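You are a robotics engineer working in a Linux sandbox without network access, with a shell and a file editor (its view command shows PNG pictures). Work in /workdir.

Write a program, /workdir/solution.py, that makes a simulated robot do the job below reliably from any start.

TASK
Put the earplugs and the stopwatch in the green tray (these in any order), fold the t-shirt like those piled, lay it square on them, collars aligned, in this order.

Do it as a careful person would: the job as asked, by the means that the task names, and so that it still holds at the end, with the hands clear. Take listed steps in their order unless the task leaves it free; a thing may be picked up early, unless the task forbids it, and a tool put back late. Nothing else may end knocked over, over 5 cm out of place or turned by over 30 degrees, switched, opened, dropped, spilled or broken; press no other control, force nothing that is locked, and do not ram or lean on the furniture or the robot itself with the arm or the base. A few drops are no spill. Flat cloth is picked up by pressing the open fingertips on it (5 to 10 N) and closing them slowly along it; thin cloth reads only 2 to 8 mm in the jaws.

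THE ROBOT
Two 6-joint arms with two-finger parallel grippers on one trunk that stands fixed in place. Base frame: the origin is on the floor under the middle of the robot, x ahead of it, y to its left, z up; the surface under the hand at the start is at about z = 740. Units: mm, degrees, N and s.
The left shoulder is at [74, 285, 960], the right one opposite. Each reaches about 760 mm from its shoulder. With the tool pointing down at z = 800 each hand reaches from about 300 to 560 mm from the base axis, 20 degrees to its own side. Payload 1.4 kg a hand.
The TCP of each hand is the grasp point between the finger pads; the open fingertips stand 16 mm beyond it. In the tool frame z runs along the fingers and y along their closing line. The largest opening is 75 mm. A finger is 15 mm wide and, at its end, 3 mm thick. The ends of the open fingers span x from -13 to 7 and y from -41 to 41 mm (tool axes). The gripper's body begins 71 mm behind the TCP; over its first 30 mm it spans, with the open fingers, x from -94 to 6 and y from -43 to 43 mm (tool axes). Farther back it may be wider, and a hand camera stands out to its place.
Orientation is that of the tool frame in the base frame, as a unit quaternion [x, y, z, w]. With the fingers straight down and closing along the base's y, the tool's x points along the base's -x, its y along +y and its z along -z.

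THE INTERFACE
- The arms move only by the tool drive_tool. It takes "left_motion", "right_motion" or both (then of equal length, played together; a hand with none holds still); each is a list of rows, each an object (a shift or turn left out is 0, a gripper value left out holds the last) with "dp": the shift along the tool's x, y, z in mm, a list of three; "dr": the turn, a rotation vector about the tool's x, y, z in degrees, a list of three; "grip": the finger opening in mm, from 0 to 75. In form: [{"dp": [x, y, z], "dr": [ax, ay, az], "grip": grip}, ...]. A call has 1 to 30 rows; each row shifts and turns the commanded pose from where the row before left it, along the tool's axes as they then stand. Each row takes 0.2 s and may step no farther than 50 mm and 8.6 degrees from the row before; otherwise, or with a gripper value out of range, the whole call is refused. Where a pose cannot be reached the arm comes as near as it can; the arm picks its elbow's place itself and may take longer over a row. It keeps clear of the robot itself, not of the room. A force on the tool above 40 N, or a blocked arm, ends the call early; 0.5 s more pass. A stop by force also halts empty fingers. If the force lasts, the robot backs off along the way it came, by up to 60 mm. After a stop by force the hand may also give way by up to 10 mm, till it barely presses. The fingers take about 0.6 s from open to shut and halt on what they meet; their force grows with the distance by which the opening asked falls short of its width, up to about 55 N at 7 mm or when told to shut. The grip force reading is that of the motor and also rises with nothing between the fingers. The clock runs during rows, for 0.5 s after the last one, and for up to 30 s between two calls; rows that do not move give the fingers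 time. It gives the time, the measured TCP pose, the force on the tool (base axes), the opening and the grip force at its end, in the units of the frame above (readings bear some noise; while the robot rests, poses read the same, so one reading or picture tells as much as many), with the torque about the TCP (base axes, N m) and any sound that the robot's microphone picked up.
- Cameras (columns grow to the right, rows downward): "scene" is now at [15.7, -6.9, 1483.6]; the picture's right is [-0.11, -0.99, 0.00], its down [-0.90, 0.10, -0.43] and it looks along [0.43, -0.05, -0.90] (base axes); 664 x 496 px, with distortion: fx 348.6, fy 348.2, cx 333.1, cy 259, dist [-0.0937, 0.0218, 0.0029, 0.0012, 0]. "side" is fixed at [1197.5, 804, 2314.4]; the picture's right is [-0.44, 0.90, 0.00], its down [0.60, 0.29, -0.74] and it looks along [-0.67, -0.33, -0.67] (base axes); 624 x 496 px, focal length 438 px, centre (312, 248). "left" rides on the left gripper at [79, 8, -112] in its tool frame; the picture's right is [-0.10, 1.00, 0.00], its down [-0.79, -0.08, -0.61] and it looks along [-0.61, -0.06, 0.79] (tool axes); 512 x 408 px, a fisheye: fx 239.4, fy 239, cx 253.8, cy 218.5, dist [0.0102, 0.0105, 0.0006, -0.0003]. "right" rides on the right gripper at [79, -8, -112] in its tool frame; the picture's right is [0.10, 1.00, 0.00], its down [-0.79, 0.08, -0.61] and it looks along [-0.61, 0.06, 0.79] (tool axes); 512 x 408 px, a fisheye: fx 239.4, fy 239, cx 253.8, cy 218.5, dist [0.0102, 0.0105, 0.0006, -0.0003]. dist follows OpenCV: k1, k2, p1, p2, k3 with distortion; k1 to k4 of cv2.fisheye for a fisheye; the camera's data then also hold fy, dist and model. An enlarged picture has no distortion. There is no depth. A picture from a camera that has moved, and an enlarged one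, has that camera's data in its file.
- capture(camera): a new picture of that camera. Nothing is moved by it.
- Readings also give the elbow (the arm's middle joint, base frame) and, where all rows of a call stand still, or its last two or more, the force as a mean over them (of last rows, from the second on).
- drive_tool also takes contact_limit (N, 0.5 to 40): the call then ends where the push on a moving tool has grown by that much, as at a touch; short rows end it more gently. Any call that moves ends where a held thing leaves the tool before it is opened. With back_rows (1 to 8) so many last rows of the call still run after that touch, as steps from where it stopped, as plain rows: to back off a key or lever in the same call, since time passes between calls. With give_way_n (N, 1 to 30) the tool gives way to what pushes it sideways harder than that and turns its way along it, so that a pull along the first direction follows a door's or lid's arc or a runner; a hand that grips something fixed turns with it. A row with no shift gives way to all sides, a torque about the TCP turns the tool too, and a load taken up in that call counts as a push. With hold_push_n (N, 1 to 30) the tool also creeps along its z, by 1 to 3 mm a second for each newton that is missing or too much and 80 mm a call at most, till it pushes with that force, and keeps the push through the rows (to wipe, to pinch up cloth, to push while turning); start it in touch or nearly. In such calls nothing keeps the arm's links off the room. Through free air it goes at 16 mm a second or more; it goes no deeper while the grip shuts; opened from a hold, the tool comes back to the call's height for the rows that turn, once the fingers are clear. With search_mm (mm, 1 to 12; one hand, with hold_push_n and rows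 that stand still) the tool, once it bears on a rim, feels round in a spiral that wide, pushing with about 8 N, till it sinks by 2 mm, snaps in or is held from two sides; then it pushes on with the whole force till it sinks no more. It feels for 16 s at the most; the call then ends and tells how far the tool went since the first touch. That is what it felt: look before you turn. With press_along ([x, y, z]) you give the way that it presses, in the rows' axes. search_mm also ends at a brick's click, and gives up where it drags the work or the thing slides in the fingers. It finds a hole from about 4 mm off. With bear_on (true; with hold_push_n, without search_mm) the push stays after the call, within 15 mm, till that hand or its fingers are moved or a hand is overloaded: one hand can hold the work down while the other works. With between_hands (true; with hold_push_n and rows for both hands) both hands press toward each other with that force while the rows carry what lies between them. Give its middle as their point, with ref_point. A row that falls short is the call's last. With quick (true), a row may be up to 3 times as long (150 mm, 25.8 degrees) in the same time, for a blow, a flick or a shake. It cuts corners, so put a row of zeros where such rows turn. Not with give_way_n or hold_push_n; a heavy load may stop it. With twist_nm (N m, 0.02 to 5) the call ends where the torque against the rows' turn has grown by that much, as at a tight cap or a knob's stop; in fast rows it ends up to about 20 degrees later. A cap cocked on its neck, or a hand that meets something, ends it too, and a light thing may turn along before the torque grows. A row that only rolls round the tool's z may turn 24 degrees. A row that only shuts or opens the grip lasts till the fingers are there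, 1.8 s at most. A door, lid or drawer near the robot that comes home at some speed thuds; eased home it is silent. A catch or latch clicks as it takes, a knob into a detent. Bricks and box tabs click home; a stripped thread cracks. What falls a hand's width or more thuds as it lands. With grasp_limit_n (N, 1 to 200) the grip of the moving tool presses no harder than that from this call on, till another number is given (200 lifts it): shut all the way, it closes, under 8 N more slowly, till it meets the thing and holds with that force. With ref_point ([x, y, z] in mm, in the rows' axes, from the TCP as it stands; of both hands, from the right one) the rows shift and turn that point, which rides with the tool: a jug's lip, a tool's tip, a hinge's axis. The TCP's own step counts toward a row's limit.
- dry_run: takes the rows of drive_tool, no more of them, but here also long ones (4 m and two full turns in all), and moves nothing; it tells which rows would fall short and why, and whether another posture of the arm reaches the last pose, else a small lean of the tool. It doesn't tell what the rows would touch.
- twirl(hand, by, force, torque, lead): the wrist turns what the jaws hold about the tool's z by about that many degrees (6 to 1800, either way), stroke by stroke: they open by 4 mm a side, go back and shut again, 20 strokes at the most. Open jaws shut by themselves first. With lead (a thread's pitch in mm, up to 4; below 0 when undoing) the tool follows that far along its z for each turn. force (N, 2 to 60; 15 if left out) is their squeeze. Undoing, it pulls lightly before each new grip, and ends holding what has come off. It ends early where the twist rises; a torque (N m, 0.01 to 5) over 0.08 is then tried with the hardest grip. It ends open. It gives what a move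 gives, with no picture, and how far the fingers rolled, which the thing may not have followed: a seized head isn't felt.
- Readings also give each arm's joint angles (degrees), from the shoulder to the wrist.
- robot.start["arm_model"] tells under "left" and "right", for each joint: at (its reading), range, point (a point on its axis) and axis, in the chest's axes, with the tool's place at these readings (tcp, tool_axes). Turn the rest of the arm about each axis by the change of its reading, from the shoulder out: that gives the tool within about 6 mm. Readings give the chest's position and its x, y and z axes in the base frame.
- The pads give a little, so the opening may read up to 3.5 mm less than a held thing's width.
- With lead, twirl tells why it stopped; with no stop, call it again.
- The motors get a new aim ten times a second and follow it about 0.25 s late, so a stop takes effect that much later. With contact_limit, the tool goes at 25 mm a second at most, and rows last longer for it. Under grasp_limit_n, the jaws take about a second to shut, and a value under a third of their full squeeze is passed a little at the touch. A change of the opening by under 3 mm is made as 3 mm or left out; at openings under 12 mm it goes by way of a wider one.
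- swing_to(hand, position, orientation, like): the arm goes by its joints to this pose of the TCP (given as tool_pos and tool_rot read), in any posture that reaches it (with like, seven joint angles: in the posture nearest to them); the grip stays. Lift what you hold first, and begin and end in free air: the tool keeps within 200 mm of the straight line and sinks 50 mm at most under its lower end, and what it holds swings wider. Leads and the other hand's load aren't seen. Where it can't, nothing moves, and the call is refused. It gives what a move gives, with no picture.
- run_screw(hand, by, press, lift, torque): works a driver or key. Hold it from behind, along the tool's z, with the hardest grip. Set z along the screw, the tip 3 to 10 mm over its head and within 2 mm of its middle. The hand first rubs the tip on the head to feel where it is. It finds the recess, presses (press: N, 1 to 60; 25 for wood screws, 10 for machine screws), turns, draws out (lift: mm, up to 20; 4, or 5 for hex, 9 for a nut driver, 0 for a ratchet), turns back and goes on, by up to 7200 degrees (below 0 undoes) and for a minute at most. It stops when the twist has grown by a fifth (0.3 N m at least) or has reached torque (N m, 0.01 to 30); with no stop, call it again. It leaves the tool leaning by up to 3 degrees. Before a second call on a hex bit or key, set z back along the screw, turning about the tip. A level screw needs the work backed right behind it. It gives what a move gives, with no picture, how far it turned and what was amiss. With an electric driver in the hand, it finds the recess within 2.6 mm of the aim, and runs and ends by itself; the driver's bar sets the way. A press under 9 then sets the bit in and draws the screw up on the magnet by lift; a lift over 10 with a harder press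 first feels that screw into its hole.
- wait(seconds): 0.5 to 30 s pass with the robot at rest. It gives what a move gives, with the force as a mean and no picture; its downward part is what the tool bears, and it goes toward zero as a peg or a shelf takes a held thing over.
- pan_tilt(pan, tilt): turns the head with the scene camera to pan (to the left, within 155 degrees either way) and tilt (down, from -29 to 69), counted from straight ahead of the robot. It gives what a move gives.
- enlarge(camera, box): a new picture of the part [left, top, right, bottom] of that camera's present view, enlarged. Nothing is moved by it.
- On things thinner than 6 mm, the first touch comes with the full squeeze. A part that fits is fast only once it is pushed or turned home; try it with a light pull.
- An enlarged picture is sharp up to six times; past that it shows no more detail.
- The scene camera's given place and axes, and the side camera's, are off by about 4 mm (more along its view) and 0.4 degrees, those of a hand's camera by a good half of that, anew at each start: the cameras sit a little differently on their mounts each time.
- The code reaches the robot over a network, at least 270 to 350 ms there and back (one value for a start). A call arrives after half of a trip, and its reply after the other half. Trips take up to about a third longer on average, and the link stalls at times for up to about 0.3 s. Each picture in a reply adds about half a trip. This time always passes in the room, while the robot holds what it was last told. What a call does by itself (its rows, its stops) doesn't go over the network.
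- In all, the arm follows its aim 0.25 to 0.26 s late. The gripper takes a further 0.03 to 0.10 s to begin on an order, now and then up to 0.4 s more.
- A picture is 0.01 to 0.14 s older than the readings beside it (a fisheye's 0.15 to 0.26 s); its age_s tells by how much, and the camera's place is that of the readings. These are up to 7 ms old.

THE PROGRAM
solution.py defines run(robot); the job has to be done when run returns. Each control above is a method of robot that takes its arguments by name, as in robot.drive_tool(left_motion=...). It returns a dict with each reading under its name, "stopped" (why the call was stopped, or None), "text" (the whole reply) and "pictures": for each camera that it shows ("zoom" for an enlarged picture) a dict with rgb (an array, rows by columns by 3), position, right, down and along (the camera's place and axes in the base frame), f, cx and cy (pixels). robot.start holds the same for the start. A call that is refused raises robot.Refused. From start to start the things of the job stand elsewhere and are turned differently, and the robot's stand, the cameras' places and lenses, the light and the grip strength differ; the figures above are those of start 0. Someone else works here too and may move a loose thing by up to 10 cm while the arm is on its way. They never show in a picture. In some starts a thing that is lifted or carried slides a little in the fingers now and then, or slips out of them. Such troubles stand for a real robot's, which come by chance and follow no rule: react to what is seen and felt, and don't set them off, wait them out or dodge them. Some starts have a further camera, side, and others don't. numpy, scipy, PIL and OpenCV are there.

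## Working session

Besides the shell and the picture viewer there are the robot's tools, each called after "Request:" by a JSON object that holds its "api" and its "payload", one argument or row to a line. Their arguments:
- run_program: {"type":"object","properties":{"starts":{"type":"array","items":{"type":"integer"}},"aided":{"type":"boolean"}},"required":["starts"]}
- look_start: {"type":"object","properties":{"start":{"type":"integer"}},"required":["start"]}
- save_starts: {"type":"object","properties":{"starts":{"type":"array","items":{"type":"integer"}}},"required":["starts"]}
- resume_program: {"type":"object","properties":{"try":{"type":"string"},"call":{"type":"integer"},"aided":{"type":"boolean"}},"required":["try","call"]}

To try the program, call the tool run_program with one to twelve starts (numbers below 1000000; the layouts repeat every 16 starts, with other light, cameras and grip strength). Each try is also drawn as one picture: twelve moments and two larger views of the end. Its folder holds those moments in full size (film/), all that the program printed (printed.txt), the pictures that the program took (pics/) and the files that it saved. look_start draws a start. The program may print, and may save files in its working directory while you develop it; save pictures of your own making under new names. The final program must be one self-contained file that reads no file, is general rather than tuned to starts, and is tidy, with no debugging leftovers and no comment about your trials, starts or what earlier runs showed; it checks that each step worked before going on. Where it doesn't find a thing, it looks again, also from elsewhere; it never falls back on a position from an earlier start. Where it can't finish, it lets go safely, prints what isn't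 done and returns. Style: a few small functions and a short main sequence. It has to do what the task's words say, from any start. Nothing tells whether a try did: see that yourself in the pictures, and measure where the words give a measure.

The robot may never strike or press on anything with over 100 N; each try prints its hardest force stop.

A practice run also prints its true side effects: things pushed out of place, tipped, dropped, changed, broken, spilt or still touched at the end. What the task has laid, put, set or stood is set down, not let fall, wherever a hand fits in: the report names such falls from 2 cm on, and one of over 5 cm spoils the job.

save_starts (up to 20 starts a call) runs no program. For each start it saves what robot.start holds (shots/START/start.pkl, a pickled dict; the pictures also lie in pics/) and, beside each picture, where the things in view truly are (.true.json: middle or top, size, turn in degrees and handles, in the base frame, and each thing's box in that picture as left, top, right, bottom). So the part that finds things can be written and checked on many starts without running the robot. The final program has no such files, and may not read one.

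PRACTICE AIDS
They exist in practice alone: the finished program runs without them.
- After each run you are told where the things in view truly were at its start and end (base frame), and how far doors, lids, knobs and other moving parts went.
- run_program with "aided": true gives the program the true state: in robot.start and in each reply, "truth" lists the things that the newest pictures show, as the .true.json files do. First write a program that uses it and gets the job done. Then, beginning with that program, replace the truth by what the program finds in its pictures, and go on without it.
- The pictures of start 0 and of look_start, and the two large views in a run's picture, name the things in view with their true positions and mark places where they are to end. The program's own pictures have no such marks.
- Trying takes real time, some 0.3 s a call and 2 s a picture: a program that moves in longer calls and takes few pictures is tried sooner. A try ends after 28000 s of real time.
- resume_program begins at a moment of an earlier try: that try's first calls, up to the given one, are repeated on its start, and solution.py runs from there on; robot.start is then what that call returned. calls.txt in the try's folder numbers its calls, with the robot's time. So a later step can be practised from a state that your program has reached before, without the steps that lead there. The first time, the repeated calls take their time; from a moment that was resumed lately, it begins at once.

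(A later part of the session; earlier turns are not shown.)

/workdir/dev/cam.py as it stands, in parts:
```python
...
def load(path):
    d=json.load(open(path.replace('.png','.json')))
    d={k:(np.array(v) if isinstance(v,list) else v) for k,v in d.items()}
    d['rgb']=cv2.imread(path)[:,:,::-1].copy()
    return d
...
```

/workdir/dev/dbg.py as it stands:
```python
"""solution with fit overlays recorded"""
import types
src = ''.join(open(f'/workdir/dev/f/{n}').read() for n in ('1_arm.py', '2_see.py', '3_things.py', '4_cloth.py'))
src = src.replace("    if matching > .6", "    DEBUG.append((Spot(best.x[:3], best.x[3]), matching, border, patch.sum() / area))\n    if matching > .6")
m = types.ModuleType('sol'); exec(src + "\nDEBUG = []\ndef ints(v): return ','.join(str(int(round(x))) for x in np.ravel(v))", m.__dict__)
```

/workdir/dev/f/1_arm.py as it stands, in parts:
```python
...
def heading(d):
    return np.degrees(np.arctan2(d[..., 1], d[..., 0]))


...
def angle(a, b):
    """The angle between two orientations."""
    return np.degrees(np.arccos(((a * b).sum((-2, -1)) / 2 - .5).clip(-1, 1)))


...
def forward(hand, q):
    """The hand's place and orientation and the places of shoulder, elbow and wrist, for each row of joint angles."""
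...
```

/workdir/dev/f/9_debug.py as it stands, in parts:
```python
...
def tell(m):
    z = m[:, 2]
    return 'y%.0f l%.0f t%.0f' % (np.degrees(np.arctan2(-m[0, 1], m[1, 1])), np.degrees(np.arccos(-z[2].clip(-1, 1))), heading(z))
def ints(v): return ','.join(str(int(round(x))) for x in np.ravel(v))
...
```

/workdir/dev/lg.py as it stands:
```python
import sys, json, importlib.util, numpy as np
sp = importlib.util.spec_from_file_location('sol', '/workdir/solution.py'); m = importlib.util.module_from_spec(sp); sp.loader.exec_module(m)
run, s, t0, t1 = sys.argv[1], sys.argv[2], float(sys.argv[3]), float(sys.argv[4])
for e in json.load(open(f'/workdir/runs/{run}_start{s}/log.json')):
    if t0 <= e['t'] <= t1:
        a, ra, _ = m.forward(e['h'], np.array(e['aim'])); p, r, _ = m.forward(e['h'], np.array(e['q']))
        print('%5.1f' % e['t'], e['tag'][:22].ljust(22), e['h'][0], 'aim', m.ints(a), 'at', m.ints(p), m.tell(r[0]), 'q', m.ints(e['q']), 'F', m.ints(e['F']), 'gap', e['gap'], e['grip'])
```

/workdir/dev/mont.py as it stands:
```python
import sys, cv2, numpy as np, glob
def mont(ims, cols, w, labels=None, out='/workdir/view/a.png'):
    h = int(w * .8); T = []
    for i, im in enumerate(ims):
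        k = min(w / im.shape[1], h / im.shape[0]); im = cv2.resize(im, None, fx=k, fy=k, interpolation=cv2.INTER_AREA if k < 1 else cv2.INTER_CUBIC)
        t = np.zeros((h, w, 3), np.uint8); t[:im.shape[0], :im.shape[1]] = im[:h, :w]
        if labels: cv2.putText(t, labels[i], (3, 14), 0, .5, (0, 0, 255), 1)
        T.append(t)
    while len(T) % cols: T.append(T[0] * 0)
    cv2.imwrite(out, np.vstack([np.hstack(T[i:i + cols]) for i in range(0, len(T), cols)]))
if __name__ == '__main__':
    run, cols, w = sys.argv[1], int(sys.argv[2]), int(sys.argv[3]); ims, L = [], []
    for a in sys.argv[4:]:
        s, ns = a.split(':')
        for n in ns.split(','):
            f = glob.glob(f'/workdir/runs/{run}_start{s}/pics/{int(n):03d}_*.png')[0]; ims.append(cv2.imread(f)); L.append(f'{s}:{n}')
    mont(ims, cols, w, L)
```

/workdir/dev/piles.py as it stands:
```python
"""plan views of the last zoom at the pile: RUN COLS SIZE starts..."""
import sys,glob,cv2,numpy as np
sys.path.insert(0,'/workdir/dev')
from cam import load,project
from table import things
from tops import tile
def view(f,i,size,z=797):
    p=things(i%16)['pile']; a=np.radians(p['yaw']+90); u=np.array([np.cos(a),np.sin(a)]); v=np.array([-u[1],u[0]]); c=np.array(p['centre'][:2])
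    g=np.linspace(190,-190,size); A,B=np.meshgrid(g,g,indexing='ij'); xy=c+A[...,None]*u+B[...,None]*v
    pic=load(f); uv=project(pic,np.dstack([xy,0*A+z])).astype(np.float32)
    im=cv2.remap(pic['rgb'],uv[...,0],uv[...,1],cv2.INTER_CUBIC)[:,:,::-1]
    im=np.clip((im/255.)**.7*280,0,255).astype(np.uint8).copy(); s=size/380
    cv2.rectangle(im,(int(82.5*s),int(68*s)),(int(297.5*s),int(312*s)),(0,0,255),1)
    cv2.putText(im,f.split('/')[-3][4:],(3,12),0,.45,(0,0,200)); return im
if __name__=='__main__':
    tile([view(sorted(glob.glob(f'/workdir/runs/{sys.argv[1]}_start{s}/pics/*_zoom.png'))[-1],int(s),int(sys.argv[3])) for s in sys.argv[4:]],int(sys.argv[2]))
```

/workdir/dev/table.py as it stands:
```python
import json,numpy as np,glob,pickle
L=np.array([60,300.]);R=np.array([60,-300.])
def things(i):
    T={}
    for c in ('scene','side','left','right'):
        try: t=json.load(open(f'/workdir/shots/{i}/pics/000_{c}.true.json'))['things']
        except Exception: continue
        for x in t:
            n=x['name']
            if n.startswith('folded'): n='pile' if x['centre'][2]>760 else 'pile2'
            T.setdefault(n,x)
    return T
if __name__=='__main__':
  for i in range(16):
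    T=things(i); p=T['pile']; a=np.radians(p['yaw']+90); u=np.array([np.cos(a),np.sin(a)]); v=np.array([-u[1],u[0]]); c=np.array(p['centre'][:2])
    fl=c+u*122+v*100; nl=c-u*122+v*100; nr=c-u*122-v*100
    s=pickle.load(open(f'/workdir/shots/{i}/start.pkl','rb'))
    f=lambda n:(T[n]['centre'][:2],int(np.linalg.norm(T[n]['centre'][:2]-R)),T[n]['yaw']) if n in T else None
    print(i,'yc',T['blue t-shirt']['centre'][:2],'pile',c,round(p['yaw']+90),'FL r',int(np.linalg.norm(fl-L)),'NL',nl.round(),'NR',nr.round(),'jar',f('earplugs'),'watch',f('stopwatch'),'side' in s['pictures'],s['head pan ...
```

View /workdir/view/a.png

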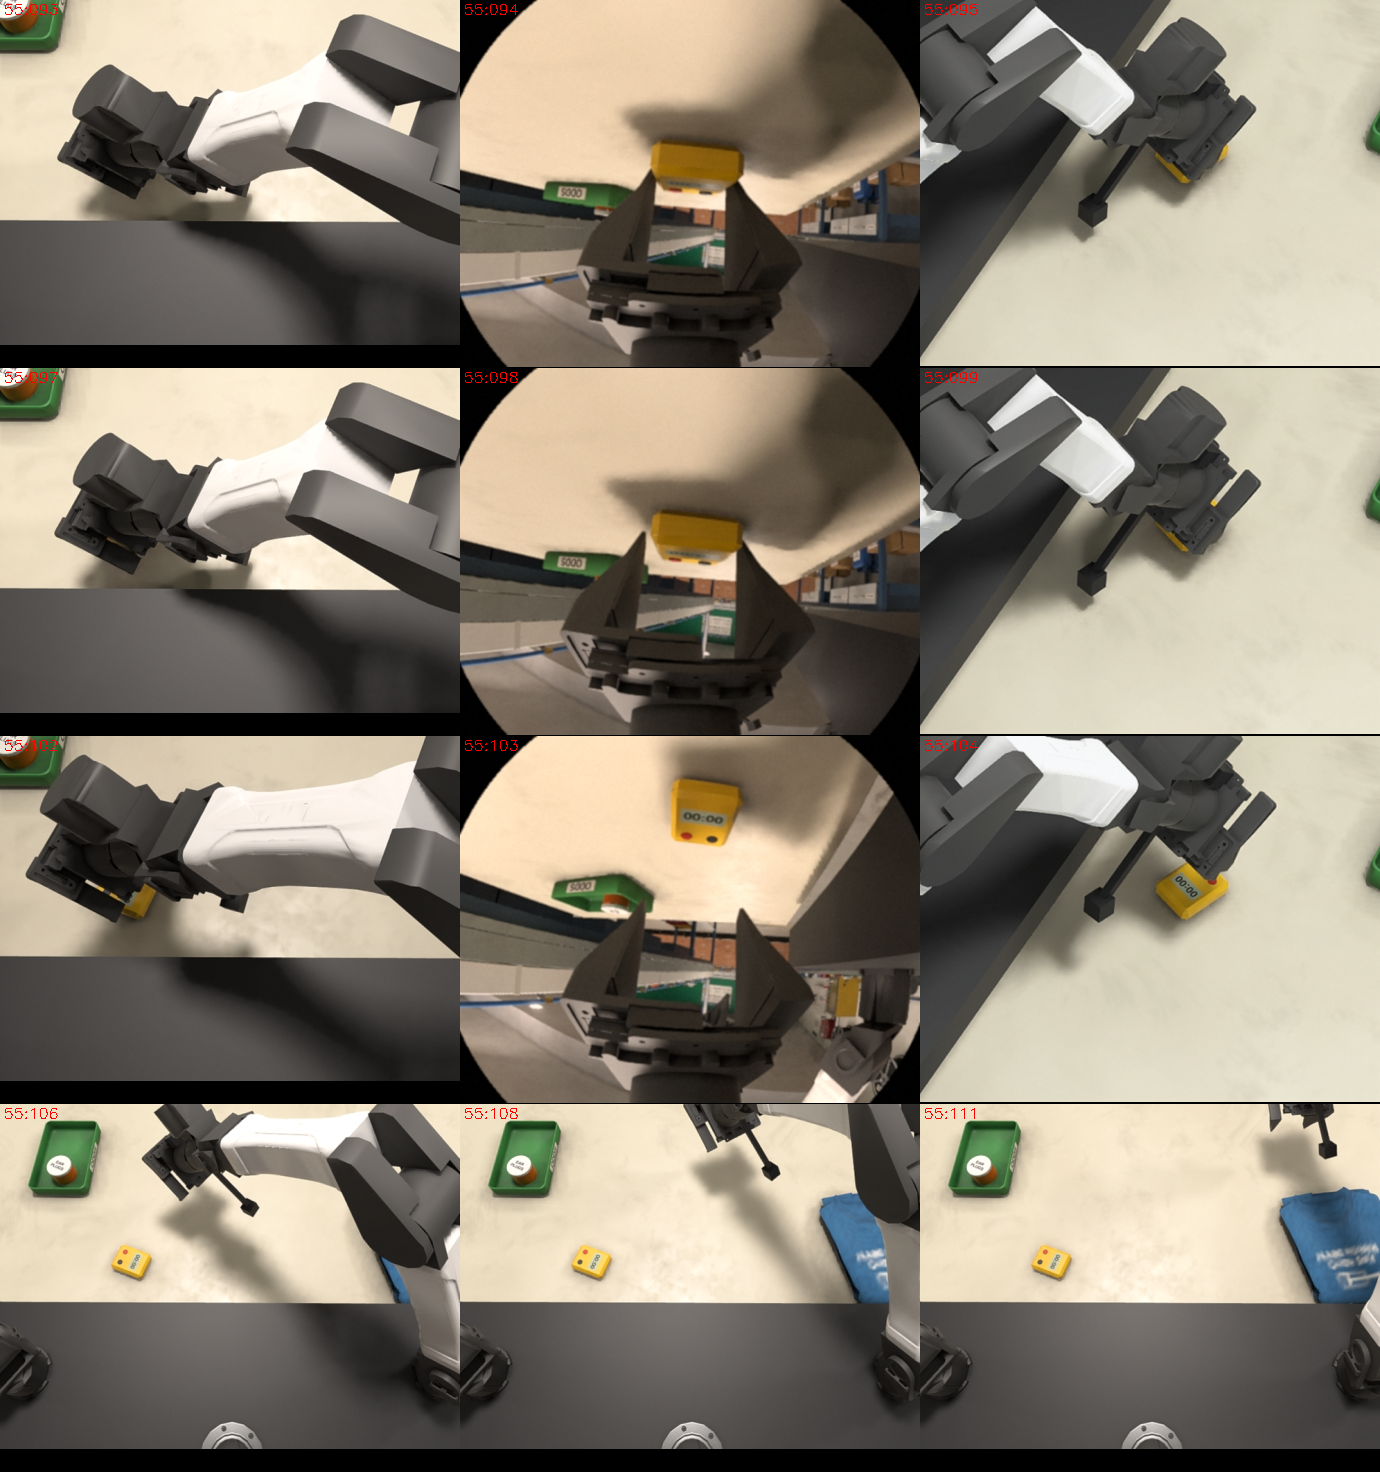

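```bash
cd /workdir/dev; cat > clr.py <<'E'
import sys, json, glob, numpy as np
from dbg import m
for run in sys.argv[1:]:
  for d in sorted(glob.glob(f'/workdir/runs/{run}_start*')):
    L = json.load(open(d + '/log.json')); out = []
    z = lambda e, k='q': m.forward(e['h'], np.array(e[k]))[0][0][2]
    for i, e in enumerate(L):
        if e['tag'].startswith('bring'):
            s = next((x for x in L[i:i + 5] if x['tag'].startswith('set_down')), None)
            if s:
                lean = 180 - sum(e['q'][1:4])
                out.append('%s l%2.0f take%3.0f sag%2.0f clr%2.0f' % (e['h'][0], lean, z(L[i - 1]), z(e, 'aim') - z(e), z(e) - z(s)))
    print(d[-2:], ' | '.join(out))
E
python clr.py 021 023
```

```text
32 r l 9 take742 sag-7 clr30 | l l27 take748 sag-3 clr51 | r l27 take755 sag13 clr19 | l l-2 take754 sag-1 clr54
33 r l43 take757 sag-9 clr23 | l l-2 take756 sag-9 clr61 | r l39 take748 sag-7 clr20 | l l13 take749 sag-11 clr55
34 r l17 take749 sag17 clr19 | l l10 take744 sag-8 clr56 | r l49 take773 sag19 clr15 | l l 2 take761 sag-5 clr39
36 r l23 take756 sag-9 clr37 | l l-2 take756 sag-5 clr55 | r l31 take740 sag10 clr39 | l l 8 take743 sag-7 clr55
37 r l24 take754 sag-10 clr33 | l l 3 take758 sag-9 clr55 | r l23 take746 sag-9 clr35 | l l20 take740 sag-8 clr66
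39 r l20 take760 sag-12 clr38 | l l-3 take756 sag-2 clr52 | r l39 take762 sag19 clr10 | l l 6 take740 sag-6 clr57
42 r l41 take750 sag-6 clr27 | l l13 take743 sag-7 clr55 | r l57 take777 sag25 clr17 | l l-2 take755 sag-2 clr51
43 r l48 take759 sag-11 clr39 | l l 7 take760 sag-6 clr49 | r l47 take740 sag-9 clr39 | l l24 take742 sag-6 clr57
44 r l19 take746 sag-7 clr24 | l l11 take747 sag-5 clr47 | r l47 take776 sag17 clr14 | l l-2 take755 sag-1 clr52
45 r l25 take745 sag16 clr25 | l l35 take748 sag-5 clr52 | r l57 take775 sag16 clr16 | l l-2 take758 sag-4 clr53
46 r l23 take757 sag17 clr20 | l l-0 take757 sag-3 clr55 | r l 9 take744 sag18 clr16
47 r l43 take751 sag-9 clr25 | l l13 take740 sag-6 clr59 | r l43 take760 sag22 clr12 | l l-2 take762 sag-4 clr50
48 r l 8 take742 sag-7 clr29 | l l17 take749 sag-4 clr48 | r l27 take758 sag13 clr18 | l l 0 take757 sag-6 clr59
49 r l43 take762 sag-10 clr22 | l l-2 take754 sag-5 clr56 | r l39 take747 sag-9 clr22 | l l13 take746 sag-6 clr51
50 r l19 take746 sag18 clr17 | l l21 take742 sag-5 clr60 | r l41 take771 sag17 clr17 | l l-2 take760 sag-4 clr53
51 r l40 take749 sag-9 clr26 | l l13 take744 sag-6 clr55 | r l44 take766 sag-9 clr24 | l l-2 take757 sag-6 clr55
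52 r l24 take756 sag-1 clr37 | l l-2 take757 sag-4 clr54 | r l20 take740 sag-7 clr38 | l l10 take744 sag-6 clr56
53 r l25 take756 sag-10 clr31 | l l 3 take760 sag-5 clr51 | r l25 take748 sag-6 clr28 | l l18 take740 sag-9 clr64
54 r l39 take741 sag-10 clr29 | l l11 take741 sag-2 clr57 | l l11 take742 sag-3 clr58 | r l41 take760 sag19 clr18 | l l-2 take756 sag-1 clr49
55 r l19 take757 sag-9 clr33 | l l-2 take758 sag-3 clr54 | r l45 take761 sag19 clr 6
56 r l40 take751 sag-9 clr24 | l l13 take741 sag-4 clr59 | r l49 take772 sag25 clr 9 | l l-2 take759 sag-4 clr51
57 r l43 take756 sag-8 clr18 | l l15 take739 sag-7 clr70 | r l49 take774 sag26 clr 6
58 r l43 take752 sag-8 clr27 | l l14 take745 sag-5 clr51 | r l56 take776 sag27 clr11 | l l-2 take755 sag-5 clr54
59 r l50 take758 sag-9 clr34 | l l 7 take760 sag-5 clr49 | r l47 take740 sag-5 clr31 | l l24 take744 sag-6 clr56
```

```bash
cd /workdir/dev; for s in 54 57 53 50; do ls /workdir/runs/023_start$s/pics | grep -E "left.png" | sed -n 2,7p | cut -c1-3 | tr '\n' ','; echo; done; python lg.py 023 54 60 88 | cut -c1-150; python lg.py 023 57 62 84 | cut -c1-150
```

```text
046,049,058,075,077,093,
047,050,058,111,114,
044,046,053,099,102,108,
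045,047,054,100,103,110,
 63.2 travel<take            l aim 229,292,830 at 225,296,832 y69 l6 t-124 q 15,-6,129,61,-4,-54 F 2,2,0 gap 75.1 0.0
 66.0 settle<take            l aim 233,303,764 at 234,300,767 y76 l10 t78 q 3,-1,142,36,10,-73 F 0,1,2 gap 75.1 0.0
 68.5 settle<take            l aim 236,309,750 at 238,307,753 y78 l12 t76 q 3,3,144,30,11,-74 F 0,0,2 gap 75.1 0.0
 70.2 settle<take            l aim 230,307,734 at 232,306,741 y78 l12 t81 q 3,7,144,27,11,-75 F -2,1,17 gap 74.7 0.1
 71.5 settle<take            l aim 233,311,732 at 232,307,741 y78 l12 t81 q 3,7,144,27,11,-74 F -6,1,23 gap 74.4 0.0
 72.7 settle<take            l aim 239,308,729 at 231,306,739 y77 l12 t84 q 3,7,144,26,12,-74 F -8,2,30 gap 74.4 0.1
 73.7 take<move              l aim 233,306,741 at 233,306,741 y77 l12 t80 q 3,7,144,27,11,-74 F -1,0,6 gap 69.9 2.7
 79.0 bring<move             l aim 528,465,801 at 529,465,803 y-0 l12 t-1 q 19,56,45,68,-4,19 F -6,-2,0 gap 72.9 0.0
 81.2 settle<set_down        l aim 542,470,801 at 543,470,804 y-1 l12 t-1 q 19,61,35,74,-4,20 F -8,-2,0 gap 72.9 0.0
 83.2 settle<set_down        l aim 542,469,760 at 544,471,773 y-1 l12 t-0 q 19,62,39,67,-4,20 F 1,0,1 gap 72.9 0.0
 85.7 set_down<move          l aim 537,468,727 at 541,470,746 y-0 l11 t-2 q 19,64,41,64,-4,19 F 2,2,6 gap 72.5 0.0
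 87.9 withdraw<move          l aim 541,470,750 at 541,469,747 y-1 l11 t-2 q 19,64,41,64,-4,20 F 1,1,2 gap 72.9 0.5
 67.9 travel<take            l aim 273,307,830 at 272,305,831 y72 l15 t76 q -1,-6,127,55,15,-72 F 2,1,1 gap 75.0 0.0
 71.2 settle<take            l aim 251,302,755 at 253,300,758 y76 l16 t78 q -3,5,140,33,16,-78 F 0,1,1 gap 75.0 0.2
 74.1 settle<take            l aim 271,304,742 at 264,304,742 y73 l16 t74 q -2,11,139,27,15,-74 F -2,0,2 gap 75.0 0.1
 75.7 settle<take            l aim 258,310,726 at 262,305,739 y72 l16 t76 q -2,12,139,26,15,-73 F -2,-4,30 gap 74.8 0.0
 77.1 settle<take            l aim 264,304,740 at 264,304,740 y72 l16 t74 q -2,11,139,26,15,-73 F -1,-1,5 gap 74.9 0.1
 80.4 take<move              l aim 264,304,740 at 263,304,739 y72 l16 t75 q -2,12,138,26,15,-73 F 1,0,0 gap 50.3 25.2
```

```bash
cd /workdir/dev; python ov.py 023 STOPWATCH 4 360 54:46,49 57:47,50 58:19,22,26,28; ls /workdir/runs/023_start58/pics | grep right.png | head -7 | tr '\n' ' '
```

```text
000_right.png 019_right.png 021_right.png 025_right.png 028_right.png 030_right.png 086_right.png Traceback (most recent call last):
  File "/workdir/dev/ov.py", line 26, in <module>
    im, txt, r, t = show(glob.glob(f'/workdir/runs/{run}_start{s}/pics/{int(n):03d}_*.png')[0], thing); ims.append(im); L.append(f'{s}:{n} {txt}')
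                         ~~~~~~~~~~~~~~~~~~~~~~~~~~~~~~~~~~~~~~~~~~~~~~~~~~~~~~~~~~~~~~~~~~^^^
IndexError: list index out of range
```

```bash
cd /workdir/dev; python ov.py 023 STOPWATCH 4 360 54:46,49 57:47,50 58:19,21,25,28
```

```text
0.518601655960083
```

View /workdir/view/a.png

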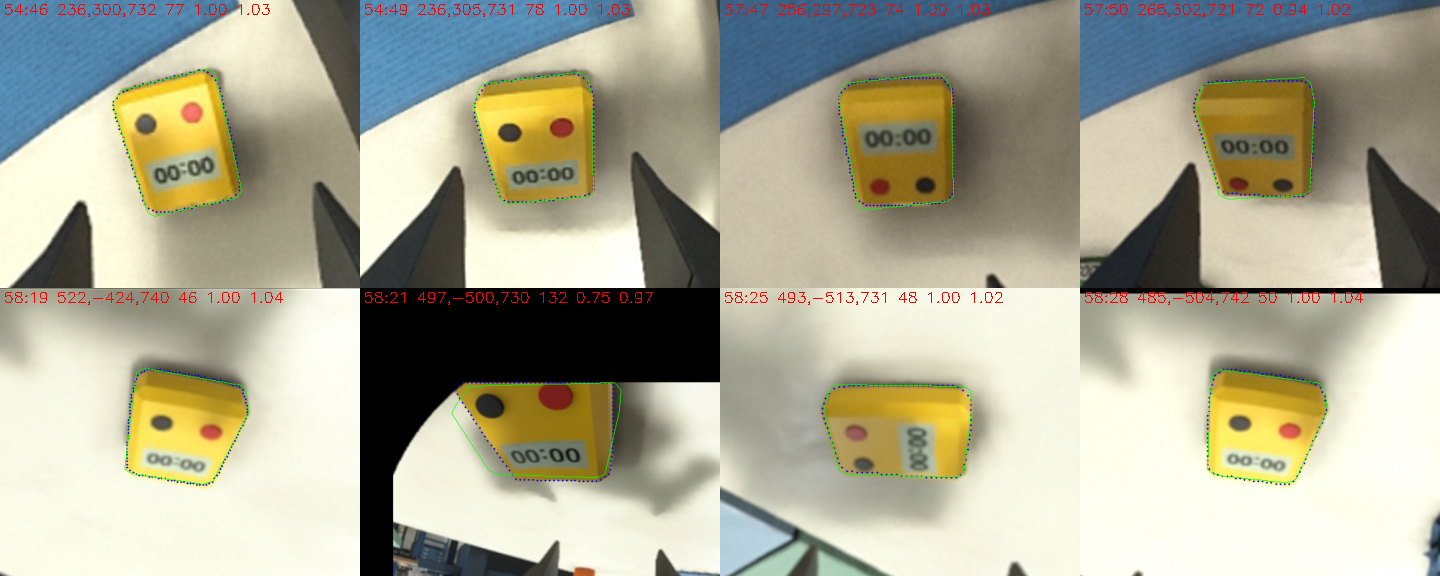

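```bash
cd /workdir/dev; cat > col.py <<'E'
import sys, json, glob, numpy as np
from dbg import m
for run in sys.argv[1:]:
  for d in sorted(glob.glob(f'/workdir/runs/{run}_start*')):
    L = json.load(open(d + '/log.json'))
    i = next((i for i, e in enumerate(L) if e['tag'].startswith('fold_collar')), None)
    if i is None: continue
    j = max(k for k in range(i) if L[k]['tag'].startswith('travel'))
    for h in ('right',):
        E = [e for e in L[j + 1:i] if e['h'] == h]; out = []
        for e in E[2:]:
            a, ra, _ = m.forward(h, np.array(e['aim'])); p, r, _ = m.forward(h, np.array(e['q']))
            if e['F'][2] > 4 or e['gap'] < 10: out.append('%s d%.0f F%.0f g%.1f tilt%.0f' % (m.ints(p), np.linalg.norm(a - ra @ m.TIP - p + r @ m.TIP), e['F'][2], e['gap'], np.degrees(np.arcsin(r[0][2, 1]))))
        print(d[-2:], m.tell(r[0]), 'q', m.ints(E[-1]['q']), ' | '.join(out))
E
python col.py 021 023
```

```text
Traceback (most recent call last):
  File "/workdir/dev/col.py", line 14, in <module>
    print(d[-2:], m.tell(r[0]), 'q', m.ints(E[-1]['q']), ' | '.join(out))
                  ^^^^^^
AttributeError: module 'sol' has no attribute 'tell'
```

```bash
cd /workdir/dev; cat >> dbg.py <<'E'
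import numpy as np
def tell(r):
    z = r[:, 2]
    return 'y%.0f l%.0f t%.0f' % (np.degrees(np.arctan2(-r[0, 1], r[1, 1])), np.degrees(np.arccos(-z[2].clip(-1, 1))), m.heading(z))
m.tell = tell
E
python col.py 021 023
```

```text
32 y35 l47 t35 q 10,65,52,19,18,-17 674,-162,753 d63 F8 g45.6 tilt1 | 675,-148,755 d70 F8 g2.0 tilt1
33 y30 l50 t29 q 27,81,20,28,1,-2 681,9,752 d62 F9 g45.8 tilt-0 | 679,23,752 d66 F6 g4.2 tilt-1
34 y36 l47 t38 q 11,65,51,20,20,-17 671,-145,752 d74 F9 g45.6 tilt2 | 670,-131,754 d81 F10 g4.1 tilt2
36 y33 l44 t35 q 16,67,48,23,13,-12 658,-111,739 d76 F7 g45.5 tilt1 | 659,-98,738 d80 F10 g3.8 tilt1
37 y38 l46 t38 q 15,67,47,22,16,-16 669,-109,748 d80 F7 g46.2 tilt-0 | 666,-93,749 d85 F9 g4.2 tilt0
39 y34 l48 t34 q 15,63,54,16,14,-13 666,-115,758 d82 F9 g45.9 tilt-0 | 664,-98,759 d87 F10 g2.6 tilt0
42 y32 l49 t35 q 25,79,26,27,8,-2 672,-6,744 d86 F9 g45.6 tilt4 | 674,8,748 d0 F2 g3.0 tilt4 | 673,7,746 d62 F4 g1.9 tilt4
43 y28 l44 t29 q 26,80,23,33,2,-1 668,-16,741 d76 F8 g45.7 tilt1 | 666,-3,740 d79 F8 g4.0 tilt1
44 y35 l48 t37 q 14,66,51,19,17,-12 667,-116,751 d81 F9 g46.0 tilt3 | 667,-102,752 d86 F10 g2.6 tilt3
45 y38 l43 t41 q 9,63,54,24,21,-21 654,-172,745 d77 F9 g45.6 tilt1 | 650,-157,745 d81 F11 g3.8 tilt3
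46 y39 l47 t41 q 8,62,57,19,24,-20 662,-169,755 d85 F10 g45.5 tilt2 | 657,-154,757 d89 F12 g3.3 tilt3
47 y29 l48 t29 q 26,79,25,29,2,-2 677,-5,751 d85 F11 g45.8 tilt0 | 674,7,751 d88 F9 g3.4 tilt-0
48 y34 l44 t37 q 8,64,51,25,19,-18 666,-177,751 d78 F8 g45.8 tilt2 | 663,-161,752 d83 F11 g4.6 tilt3
49 y30 l48 t32 q 27,78,27,28,4,-1 670,3,750 d88 F10 g45.6 tilt1 | 668,17,751 d92 F8 g3.8 tilt2
50 y32 l42 t34 q 10,61,56,24,15,-15 650,-167,752 d83 F9 g45.8 tilt1 | 649,-153,752 d88 F11 g3.6 tilt2
51 y34 l47 t37 q 25,75,31,27,8,-4 659,-6,749 d81 F9 g45.4 tilt2 | 660,8,750 d88 F10 g4.2 tilt2
52 y36 l43 t39 q 15,70,42,28,16,-14 664,-109,739 d69 F8 g45.8 tilt3 | 664,-95,739 d75 F9 g1.7 tilt3
53 y34 l48 t34 q 16,65,53,16,13,-13 669,-112,750 d81 F9 g45.5 tilt-1 | 666,-93,751 d86 F10 g2.8 tilt-0
54 y35 l43 t34 q 25,79,22,37,6,-7 662,-18,745 d46 F5 g45.9 tilt0 | 660,-3,745 d49 F7 g1.1 tilt-0
56 y25 l53 t25 q 28,82,20,26,-2,2 695,12,758 d101 F10 g45.4 tilt1 | 687,24,756 d101 F9 g0.0 tilt0 | 685,9,776 d70 F7 g46.0 tilt0 | 692,12,759 d73 F7 g46.0 tilt0 | 690,22,759 d75 F7 g3.0 tilt-0
58 y28 l48 t29 q 28,81,21,31,1,0 672,8,745 d68 F7 g45.9 tilt1 | 669,22,745 d71 F8 g3.8 tilt1
59 y30 l45 t30 q 26,79,24,32,4,-2 666,-12,740 d92 F10 g46.0 tilt1 | 668,0,743 d0 F1 g3.3 tilt1 | 667,0,740 d65 F6 g3.3 tilt1
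```

```bash
cd /workdir/dev; python - <<'E'
import sys, json, glob, numpy as np
from dbg import m
rows=[]
for d in sorted(glob.glob('/workdir/runs/02[13]_start*')):
    for e in json.load(open(d + '/log.json')):
        a, ra, _ = m.forward(e['h'], np.array(e['aim'])); p, r, _ = m.forward(e['h'], np.array(e['q']))
        v = (a - ra @ m.TIP - p + r @ m.TIP)[0]
        rows.append((np.linalg.norm(v), d[-2:], e['h'][0], v.round(), np.round(np.array(e['aim'])-e['q'],1), round(m.angle(ra,r)[0],1), round(e['q'][2])))
for r in sorted(rows,key=lambda r:-r[0])[:16]: print(round(r[0]),*r[1:])
E
python lg.py 023 54 268 292 | grep " r " | cut -c1-150; python lg.py 023 59 250 280 | grep " r " | grep -v travel | cut -c1-150
```

```text
101 56 r [-55. -22. -82.] [ 0.3  3.   4.6  7.4  0.4 -1.1] 15.0 17
101 56 r [-57. -23. -80.] [ 0.6  2.6  4.8  7.9 -0.2  0.1] 15.3 21
98 48 l [-50.  31. -79.] [-0.2  3.7  3.7  6.8  3.3  0.3] 14.5 31
95 51 l [-62.   7. -71.] [-0.8  4.4  3.5  5.9  1.4 -0.1] 13.9 52
95 48 l [-38.  35. -79.] [-0.5  9.9 -7.1 10.9  5.9 -0.5] 15.2 10
93 56 l [-61.  12. -70.] [-0.5  3.9  3.   7.4  3.5  0.2] 14.6 49
93 48 l [-42.  29. -78.] [0.5 5.1 1.7 5.5 1.5 0.6] 12.4 30
92 45 l [-50.  28. -72.] [-0.2  3.4  3.6  6.3  2.9  0.4] 13.6 42
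92 49 r [-50. -26. -72.] [ 0.2  3.6  2.5  8.  -1.2  0.4] 14.2 27
92 42 l [-53.  17. -73.] [0.5 5.5 2.1 5.3 2.3 0.9] 12.8 47
92 48 l [-17.  33. -84.] [0.2 6.7 1.6 0.3 6.4 0.2] 10.7 13
92 59 r [-44. -25. -77.] [-0.3  5.5  1.3  5.2 -0.4 -0.7] 12.0 21
92 51 l [-55.   7. -73.] [-0.4  5.3  2.4  5.2  1.   0.7] 12.8 50
91 44 l [-53.  22. -71.] [-0.3  3.6  3.   7.1  2.3  0. ] 13.8 47
91 46 l [-47.  33. -71.] [-0.   2.9  3.7  7.1  3.7  0.6] 14.1 38
90 58 l [-58.  10. -68.] [-0.7  3.7  3.5  6.2  3.3  0.4] 13.6 53
274.2 travel<pinch           r aim 556,-170,832 at 557,-171,839 y-25 l21 t-23 q 16,49,49,65,-13,39 F -3,0,0 gap 40.3 0.1
276.2 close_on<pinch         r aim 561,-169,767 at 568,-170,781 y-25 l21 t-23 q 16,56,51,57,-13,39 F 1,1,2 gap 40.3 0.0
277.4 close_on<pinch         r aim 549,-171,733 at 558,-173,746 y-24 l21 t-27 q 16,58,54,52,-14,39 F 0,0,2 gap 40.3 0.0
279.6 close_on<pinch         r aim 516,-175,684 at 566,-170,740 y-24 l23 t-25 q 17,59,55,49,-15,39 F -1,-1,13 gap 40.0 0.0
282.1 close_on<pinch         r aim 516,-175,684 at 573,-164,740 y-24 l24 t-21 q 17,59,55,47,-15,39 F -2,-1,14 gap 3.3 8.2
286.3 fold_sleeve<fold_side  r aim 567,137,748 at 576,122,759 y23 l43 t32 q 40,76,26,36,-5,18 F -3,-3,1 gap 3.0 7.0
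288.8 release<fold_sleeve    r aim 579,121,866 at 587,116,843 y24 l46 t33 q 38,67,25,42,-4,17 F 0,-1,-1 gap 34.8 0.0
264.7 close_on<pinch         r aim 668,-13,778 at 668,-9,787 y28 l44 t29 q 25,74,23,39,2,-2 F -5,-3,2 gap 46.2 0.1
265.9 close_on<pinch         r aim 668,-16,757 at 668,-12,768 y28 l43 t29 q 25,78,19,40,3,-2 F -7,-3,0 gap 46.2 0.1
268.2 close_on<pinch         r aim 621,-38,661 at 666,-12,740 y29 l43 t30 q 25,80,21,36,4,-3 F -7,-3,10 gap 46.0 0.1
271.4 close_on<pinch         r aim 668,0,743 at 668,0,743 y30 l45 t31 q 25,80,23,33,4,-2 F 4,2,1 gap 3.3 15.1
273.0 close_on<pinch         r aim 631,-16,686 at 667,0,740 y30 l45 t30 q 26,79,24,32,4,-2 F 0,0,6 gap 3.3 14.8
276.2 fold_collar<fold_shirt r aim 699,-1,857 at 699,1,850 y59 l62 t53 q 19,70,28,25,29,-29 F -1,1,-1 gap 3.3 14.1
```

```bash
cd /workdir/dev; python - <<'E'
import sys, json, glob, numpy as np
from dbg import m
for s in (54,58):
    L = json.load(open(f'/workdir/runs/023_start{s}/log.json'))
    i = next((i for i, e in enumerate(L) if e['tag'].startswith('fold_collar')), None)
    j = max(k for k in range(i) if L[k]['tag'].startswith('travel'))
    for e in L[j:i+8]:
        if e['h']=='right':
            a, ra, _ = m.forward(e['h'], np.array(e['aim'])); p, r, _ = m.forward(e['h'], np.array(e['q']))
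            print(s, e['t'], e['tag'][:8], m.ints(a), m.ints(p), m.ints(e['q']), np.round(np.array(e['aim'])-e['q'],1), m.ints(e['F']), e['gap'])
E
grep -o "the arm was blocked.\{0,300\}" -r /workdir/runs/023_start54/*.txt | head -3
```

```text
54 302.7 travel<p 663,-6,832 667,-11,844 24,69,22,43,6,-5 [ 0.6 -1.2  5.4 -4.5 -0.3 -0.9] -8,-4,0 45.9
54 305.1 close_on 665,-17,781 681,-21,801 23,78,12,45,7,-7 [ 0.8 -1.7  6.5 -2.1  0.4 -1. ] -2,-1,1 45.9
54 306.4 close_on 647,-14,749 661,-24,767 23,77,20,43,8,-8 [ 1.3 -1.3  6.1 -3.9  0.1 -1.1] 1,0,1 45.9
54 309.1 close_on 672,-14,747 672,-14,747 23,80,21,36,8,-9 [0. 0. 0. 0. 0. 0.] 2,1,2 45.9
54 310.3 close_on 665,-17,781 659,-20,750 23,79,21,41,8,-9 [ 0.1 -2.  -1.9  1.9 -0.2  0.1] 1,0,-1 45.9
54 311.6 close_on 673,-16,800 661,-20,766 23,77,21,42,8,-8 [ 0.1 -1.6 -2.8  1.2 -0.7  0.9] 1,0,-2 45.9
54 313.9 close_on 641,-26,703 662,-18,745 24,79,20,39,7,-8 [ 0.4  3.8 -1.1  3.3 -0.9  0.6] -1,-1,5 45.9
54 316.6 close_on 631,-14,703 660,-3,745 25,79,22,37,6,-7 [ 0.4  2.   1.8  3.3 -0.6  1. ] 4,1,7 1.1
54 319.6 fold_col 696,-4,861 699,-5,856 19,70,27,26,30,-28 [-0.3 -0.4 -0.2  1.   2.  -1.2] -4,0,-1 1.1
54 323.2 fold_col 660,29,816 660,29,816 21,71,34,23,38,-36 [0. 0. 0. 0. 0. 0.] 1,0,0 0.0
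54 327.3 fold_col 339,12,843 347,15,839 35,25,98,36,42,-71 [ 0.2 -1.4  0.8  1.6  0.5 -1.7] 3,2,0 0.0
54 330.8 fold_col 273,6,758 275,6,765 42,26,120,9,39,-64 [ 0.5  1.2  0.5 -1.9 -0.7  0.9] 1,-1,2 0.0
58 267.8 travel<p 677,4,832 669,3,837 26,66,31,33,3,-3 [-0.3  2.3 -2.7 -0.5  0.5  0.2] -7,-4,0 46.1
58 270.8 close_on 670,7,775 668,6,781 26,76,22,36,2,0 [ 0.1  2.3 -3.6  1.7 -0.4  0.8] -8,-5,2 46.1
58 272.0 close_on 671,7,757 671,7,766 26,79,19,36,2,0 [ 0.1  2.4 -3.3  1.5 -0.6  0.9] -9,-3,1 46.1
58 274.9 close_on 675,9,748 675,9,748 26,81,19,32,1,1 [0. 0. 0. 0. 0. 0.] -1,-1,1 46.1
58 275.9 close_on 670,7,775 669,7,752 26,80,20,35,1,1 [ 0.1 -2.1 -0.8  2.5  0.1 -0.8] 6,3,-3 46.1
58 277.2 close_on 671,7,786 663,3,751 26,80,19,37,1,1 [ 0.1 -2.7 -0.8  1.   0.1 -0.9] 2,1,-3 46.1
58 279.5 close_on 638,-7,686 672,8,745 26,81,19,33,2,0 [ 0.1  3.7  1.1  4.1  0.5 -0.7] -6,-3,7 45.9
58 282.3 close_on 628,5,686 669,22,745 28,81,21,31,1,0 [ 0.4  2.3  3.1  5.2 -0.2  0.5] 4,2,8 3.8
58 285.6 fold_col 704,21,883 698,20,847 21,71,29,20,27,-25 [-0.3 -2.5 -0.7  0.1  1.  -0.7] -2,0,-2 3.5
58 289.6 fold_col 497,42,821 501,38,803 24,52,70,25,55,-65 [ 0.2 -2.3  0.7  0.9  1.3 -1.2] 5,2,-1 3.4
58 292.6 fold_col 320,27,837 323,32,833 39,24,101,31,41,-66 [ 0.2 -2.   1.2  0.4 -1.5  0.9] 3,2,0 3.4
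58 295.8 fold_col 298,26,753 301,31,765 42,31,111,12,39,-63 [ 0.1  1.3  1.  -1.8 -0.9  0.5] 1,0,2 3.5
/workdir/runs/023_start54/printed.txt:the arm was blocked; the commanded pose is now the measured  | collar 3.0 1.1 STOP fold_collar<fold_shirt stopped in row 4 (right hand): the held thing left the tool; the commanded pose is now the  | end r 0.0 
```

```bash
cd /workdir/dev; ls /workdir/runs/023_start59; python piles.py 023 5 320 48 49 50 51 52 53 56 58 59 54
```

```text
calls.txt
film
film.png
log.json
pics
printed.txt
solution.py
```

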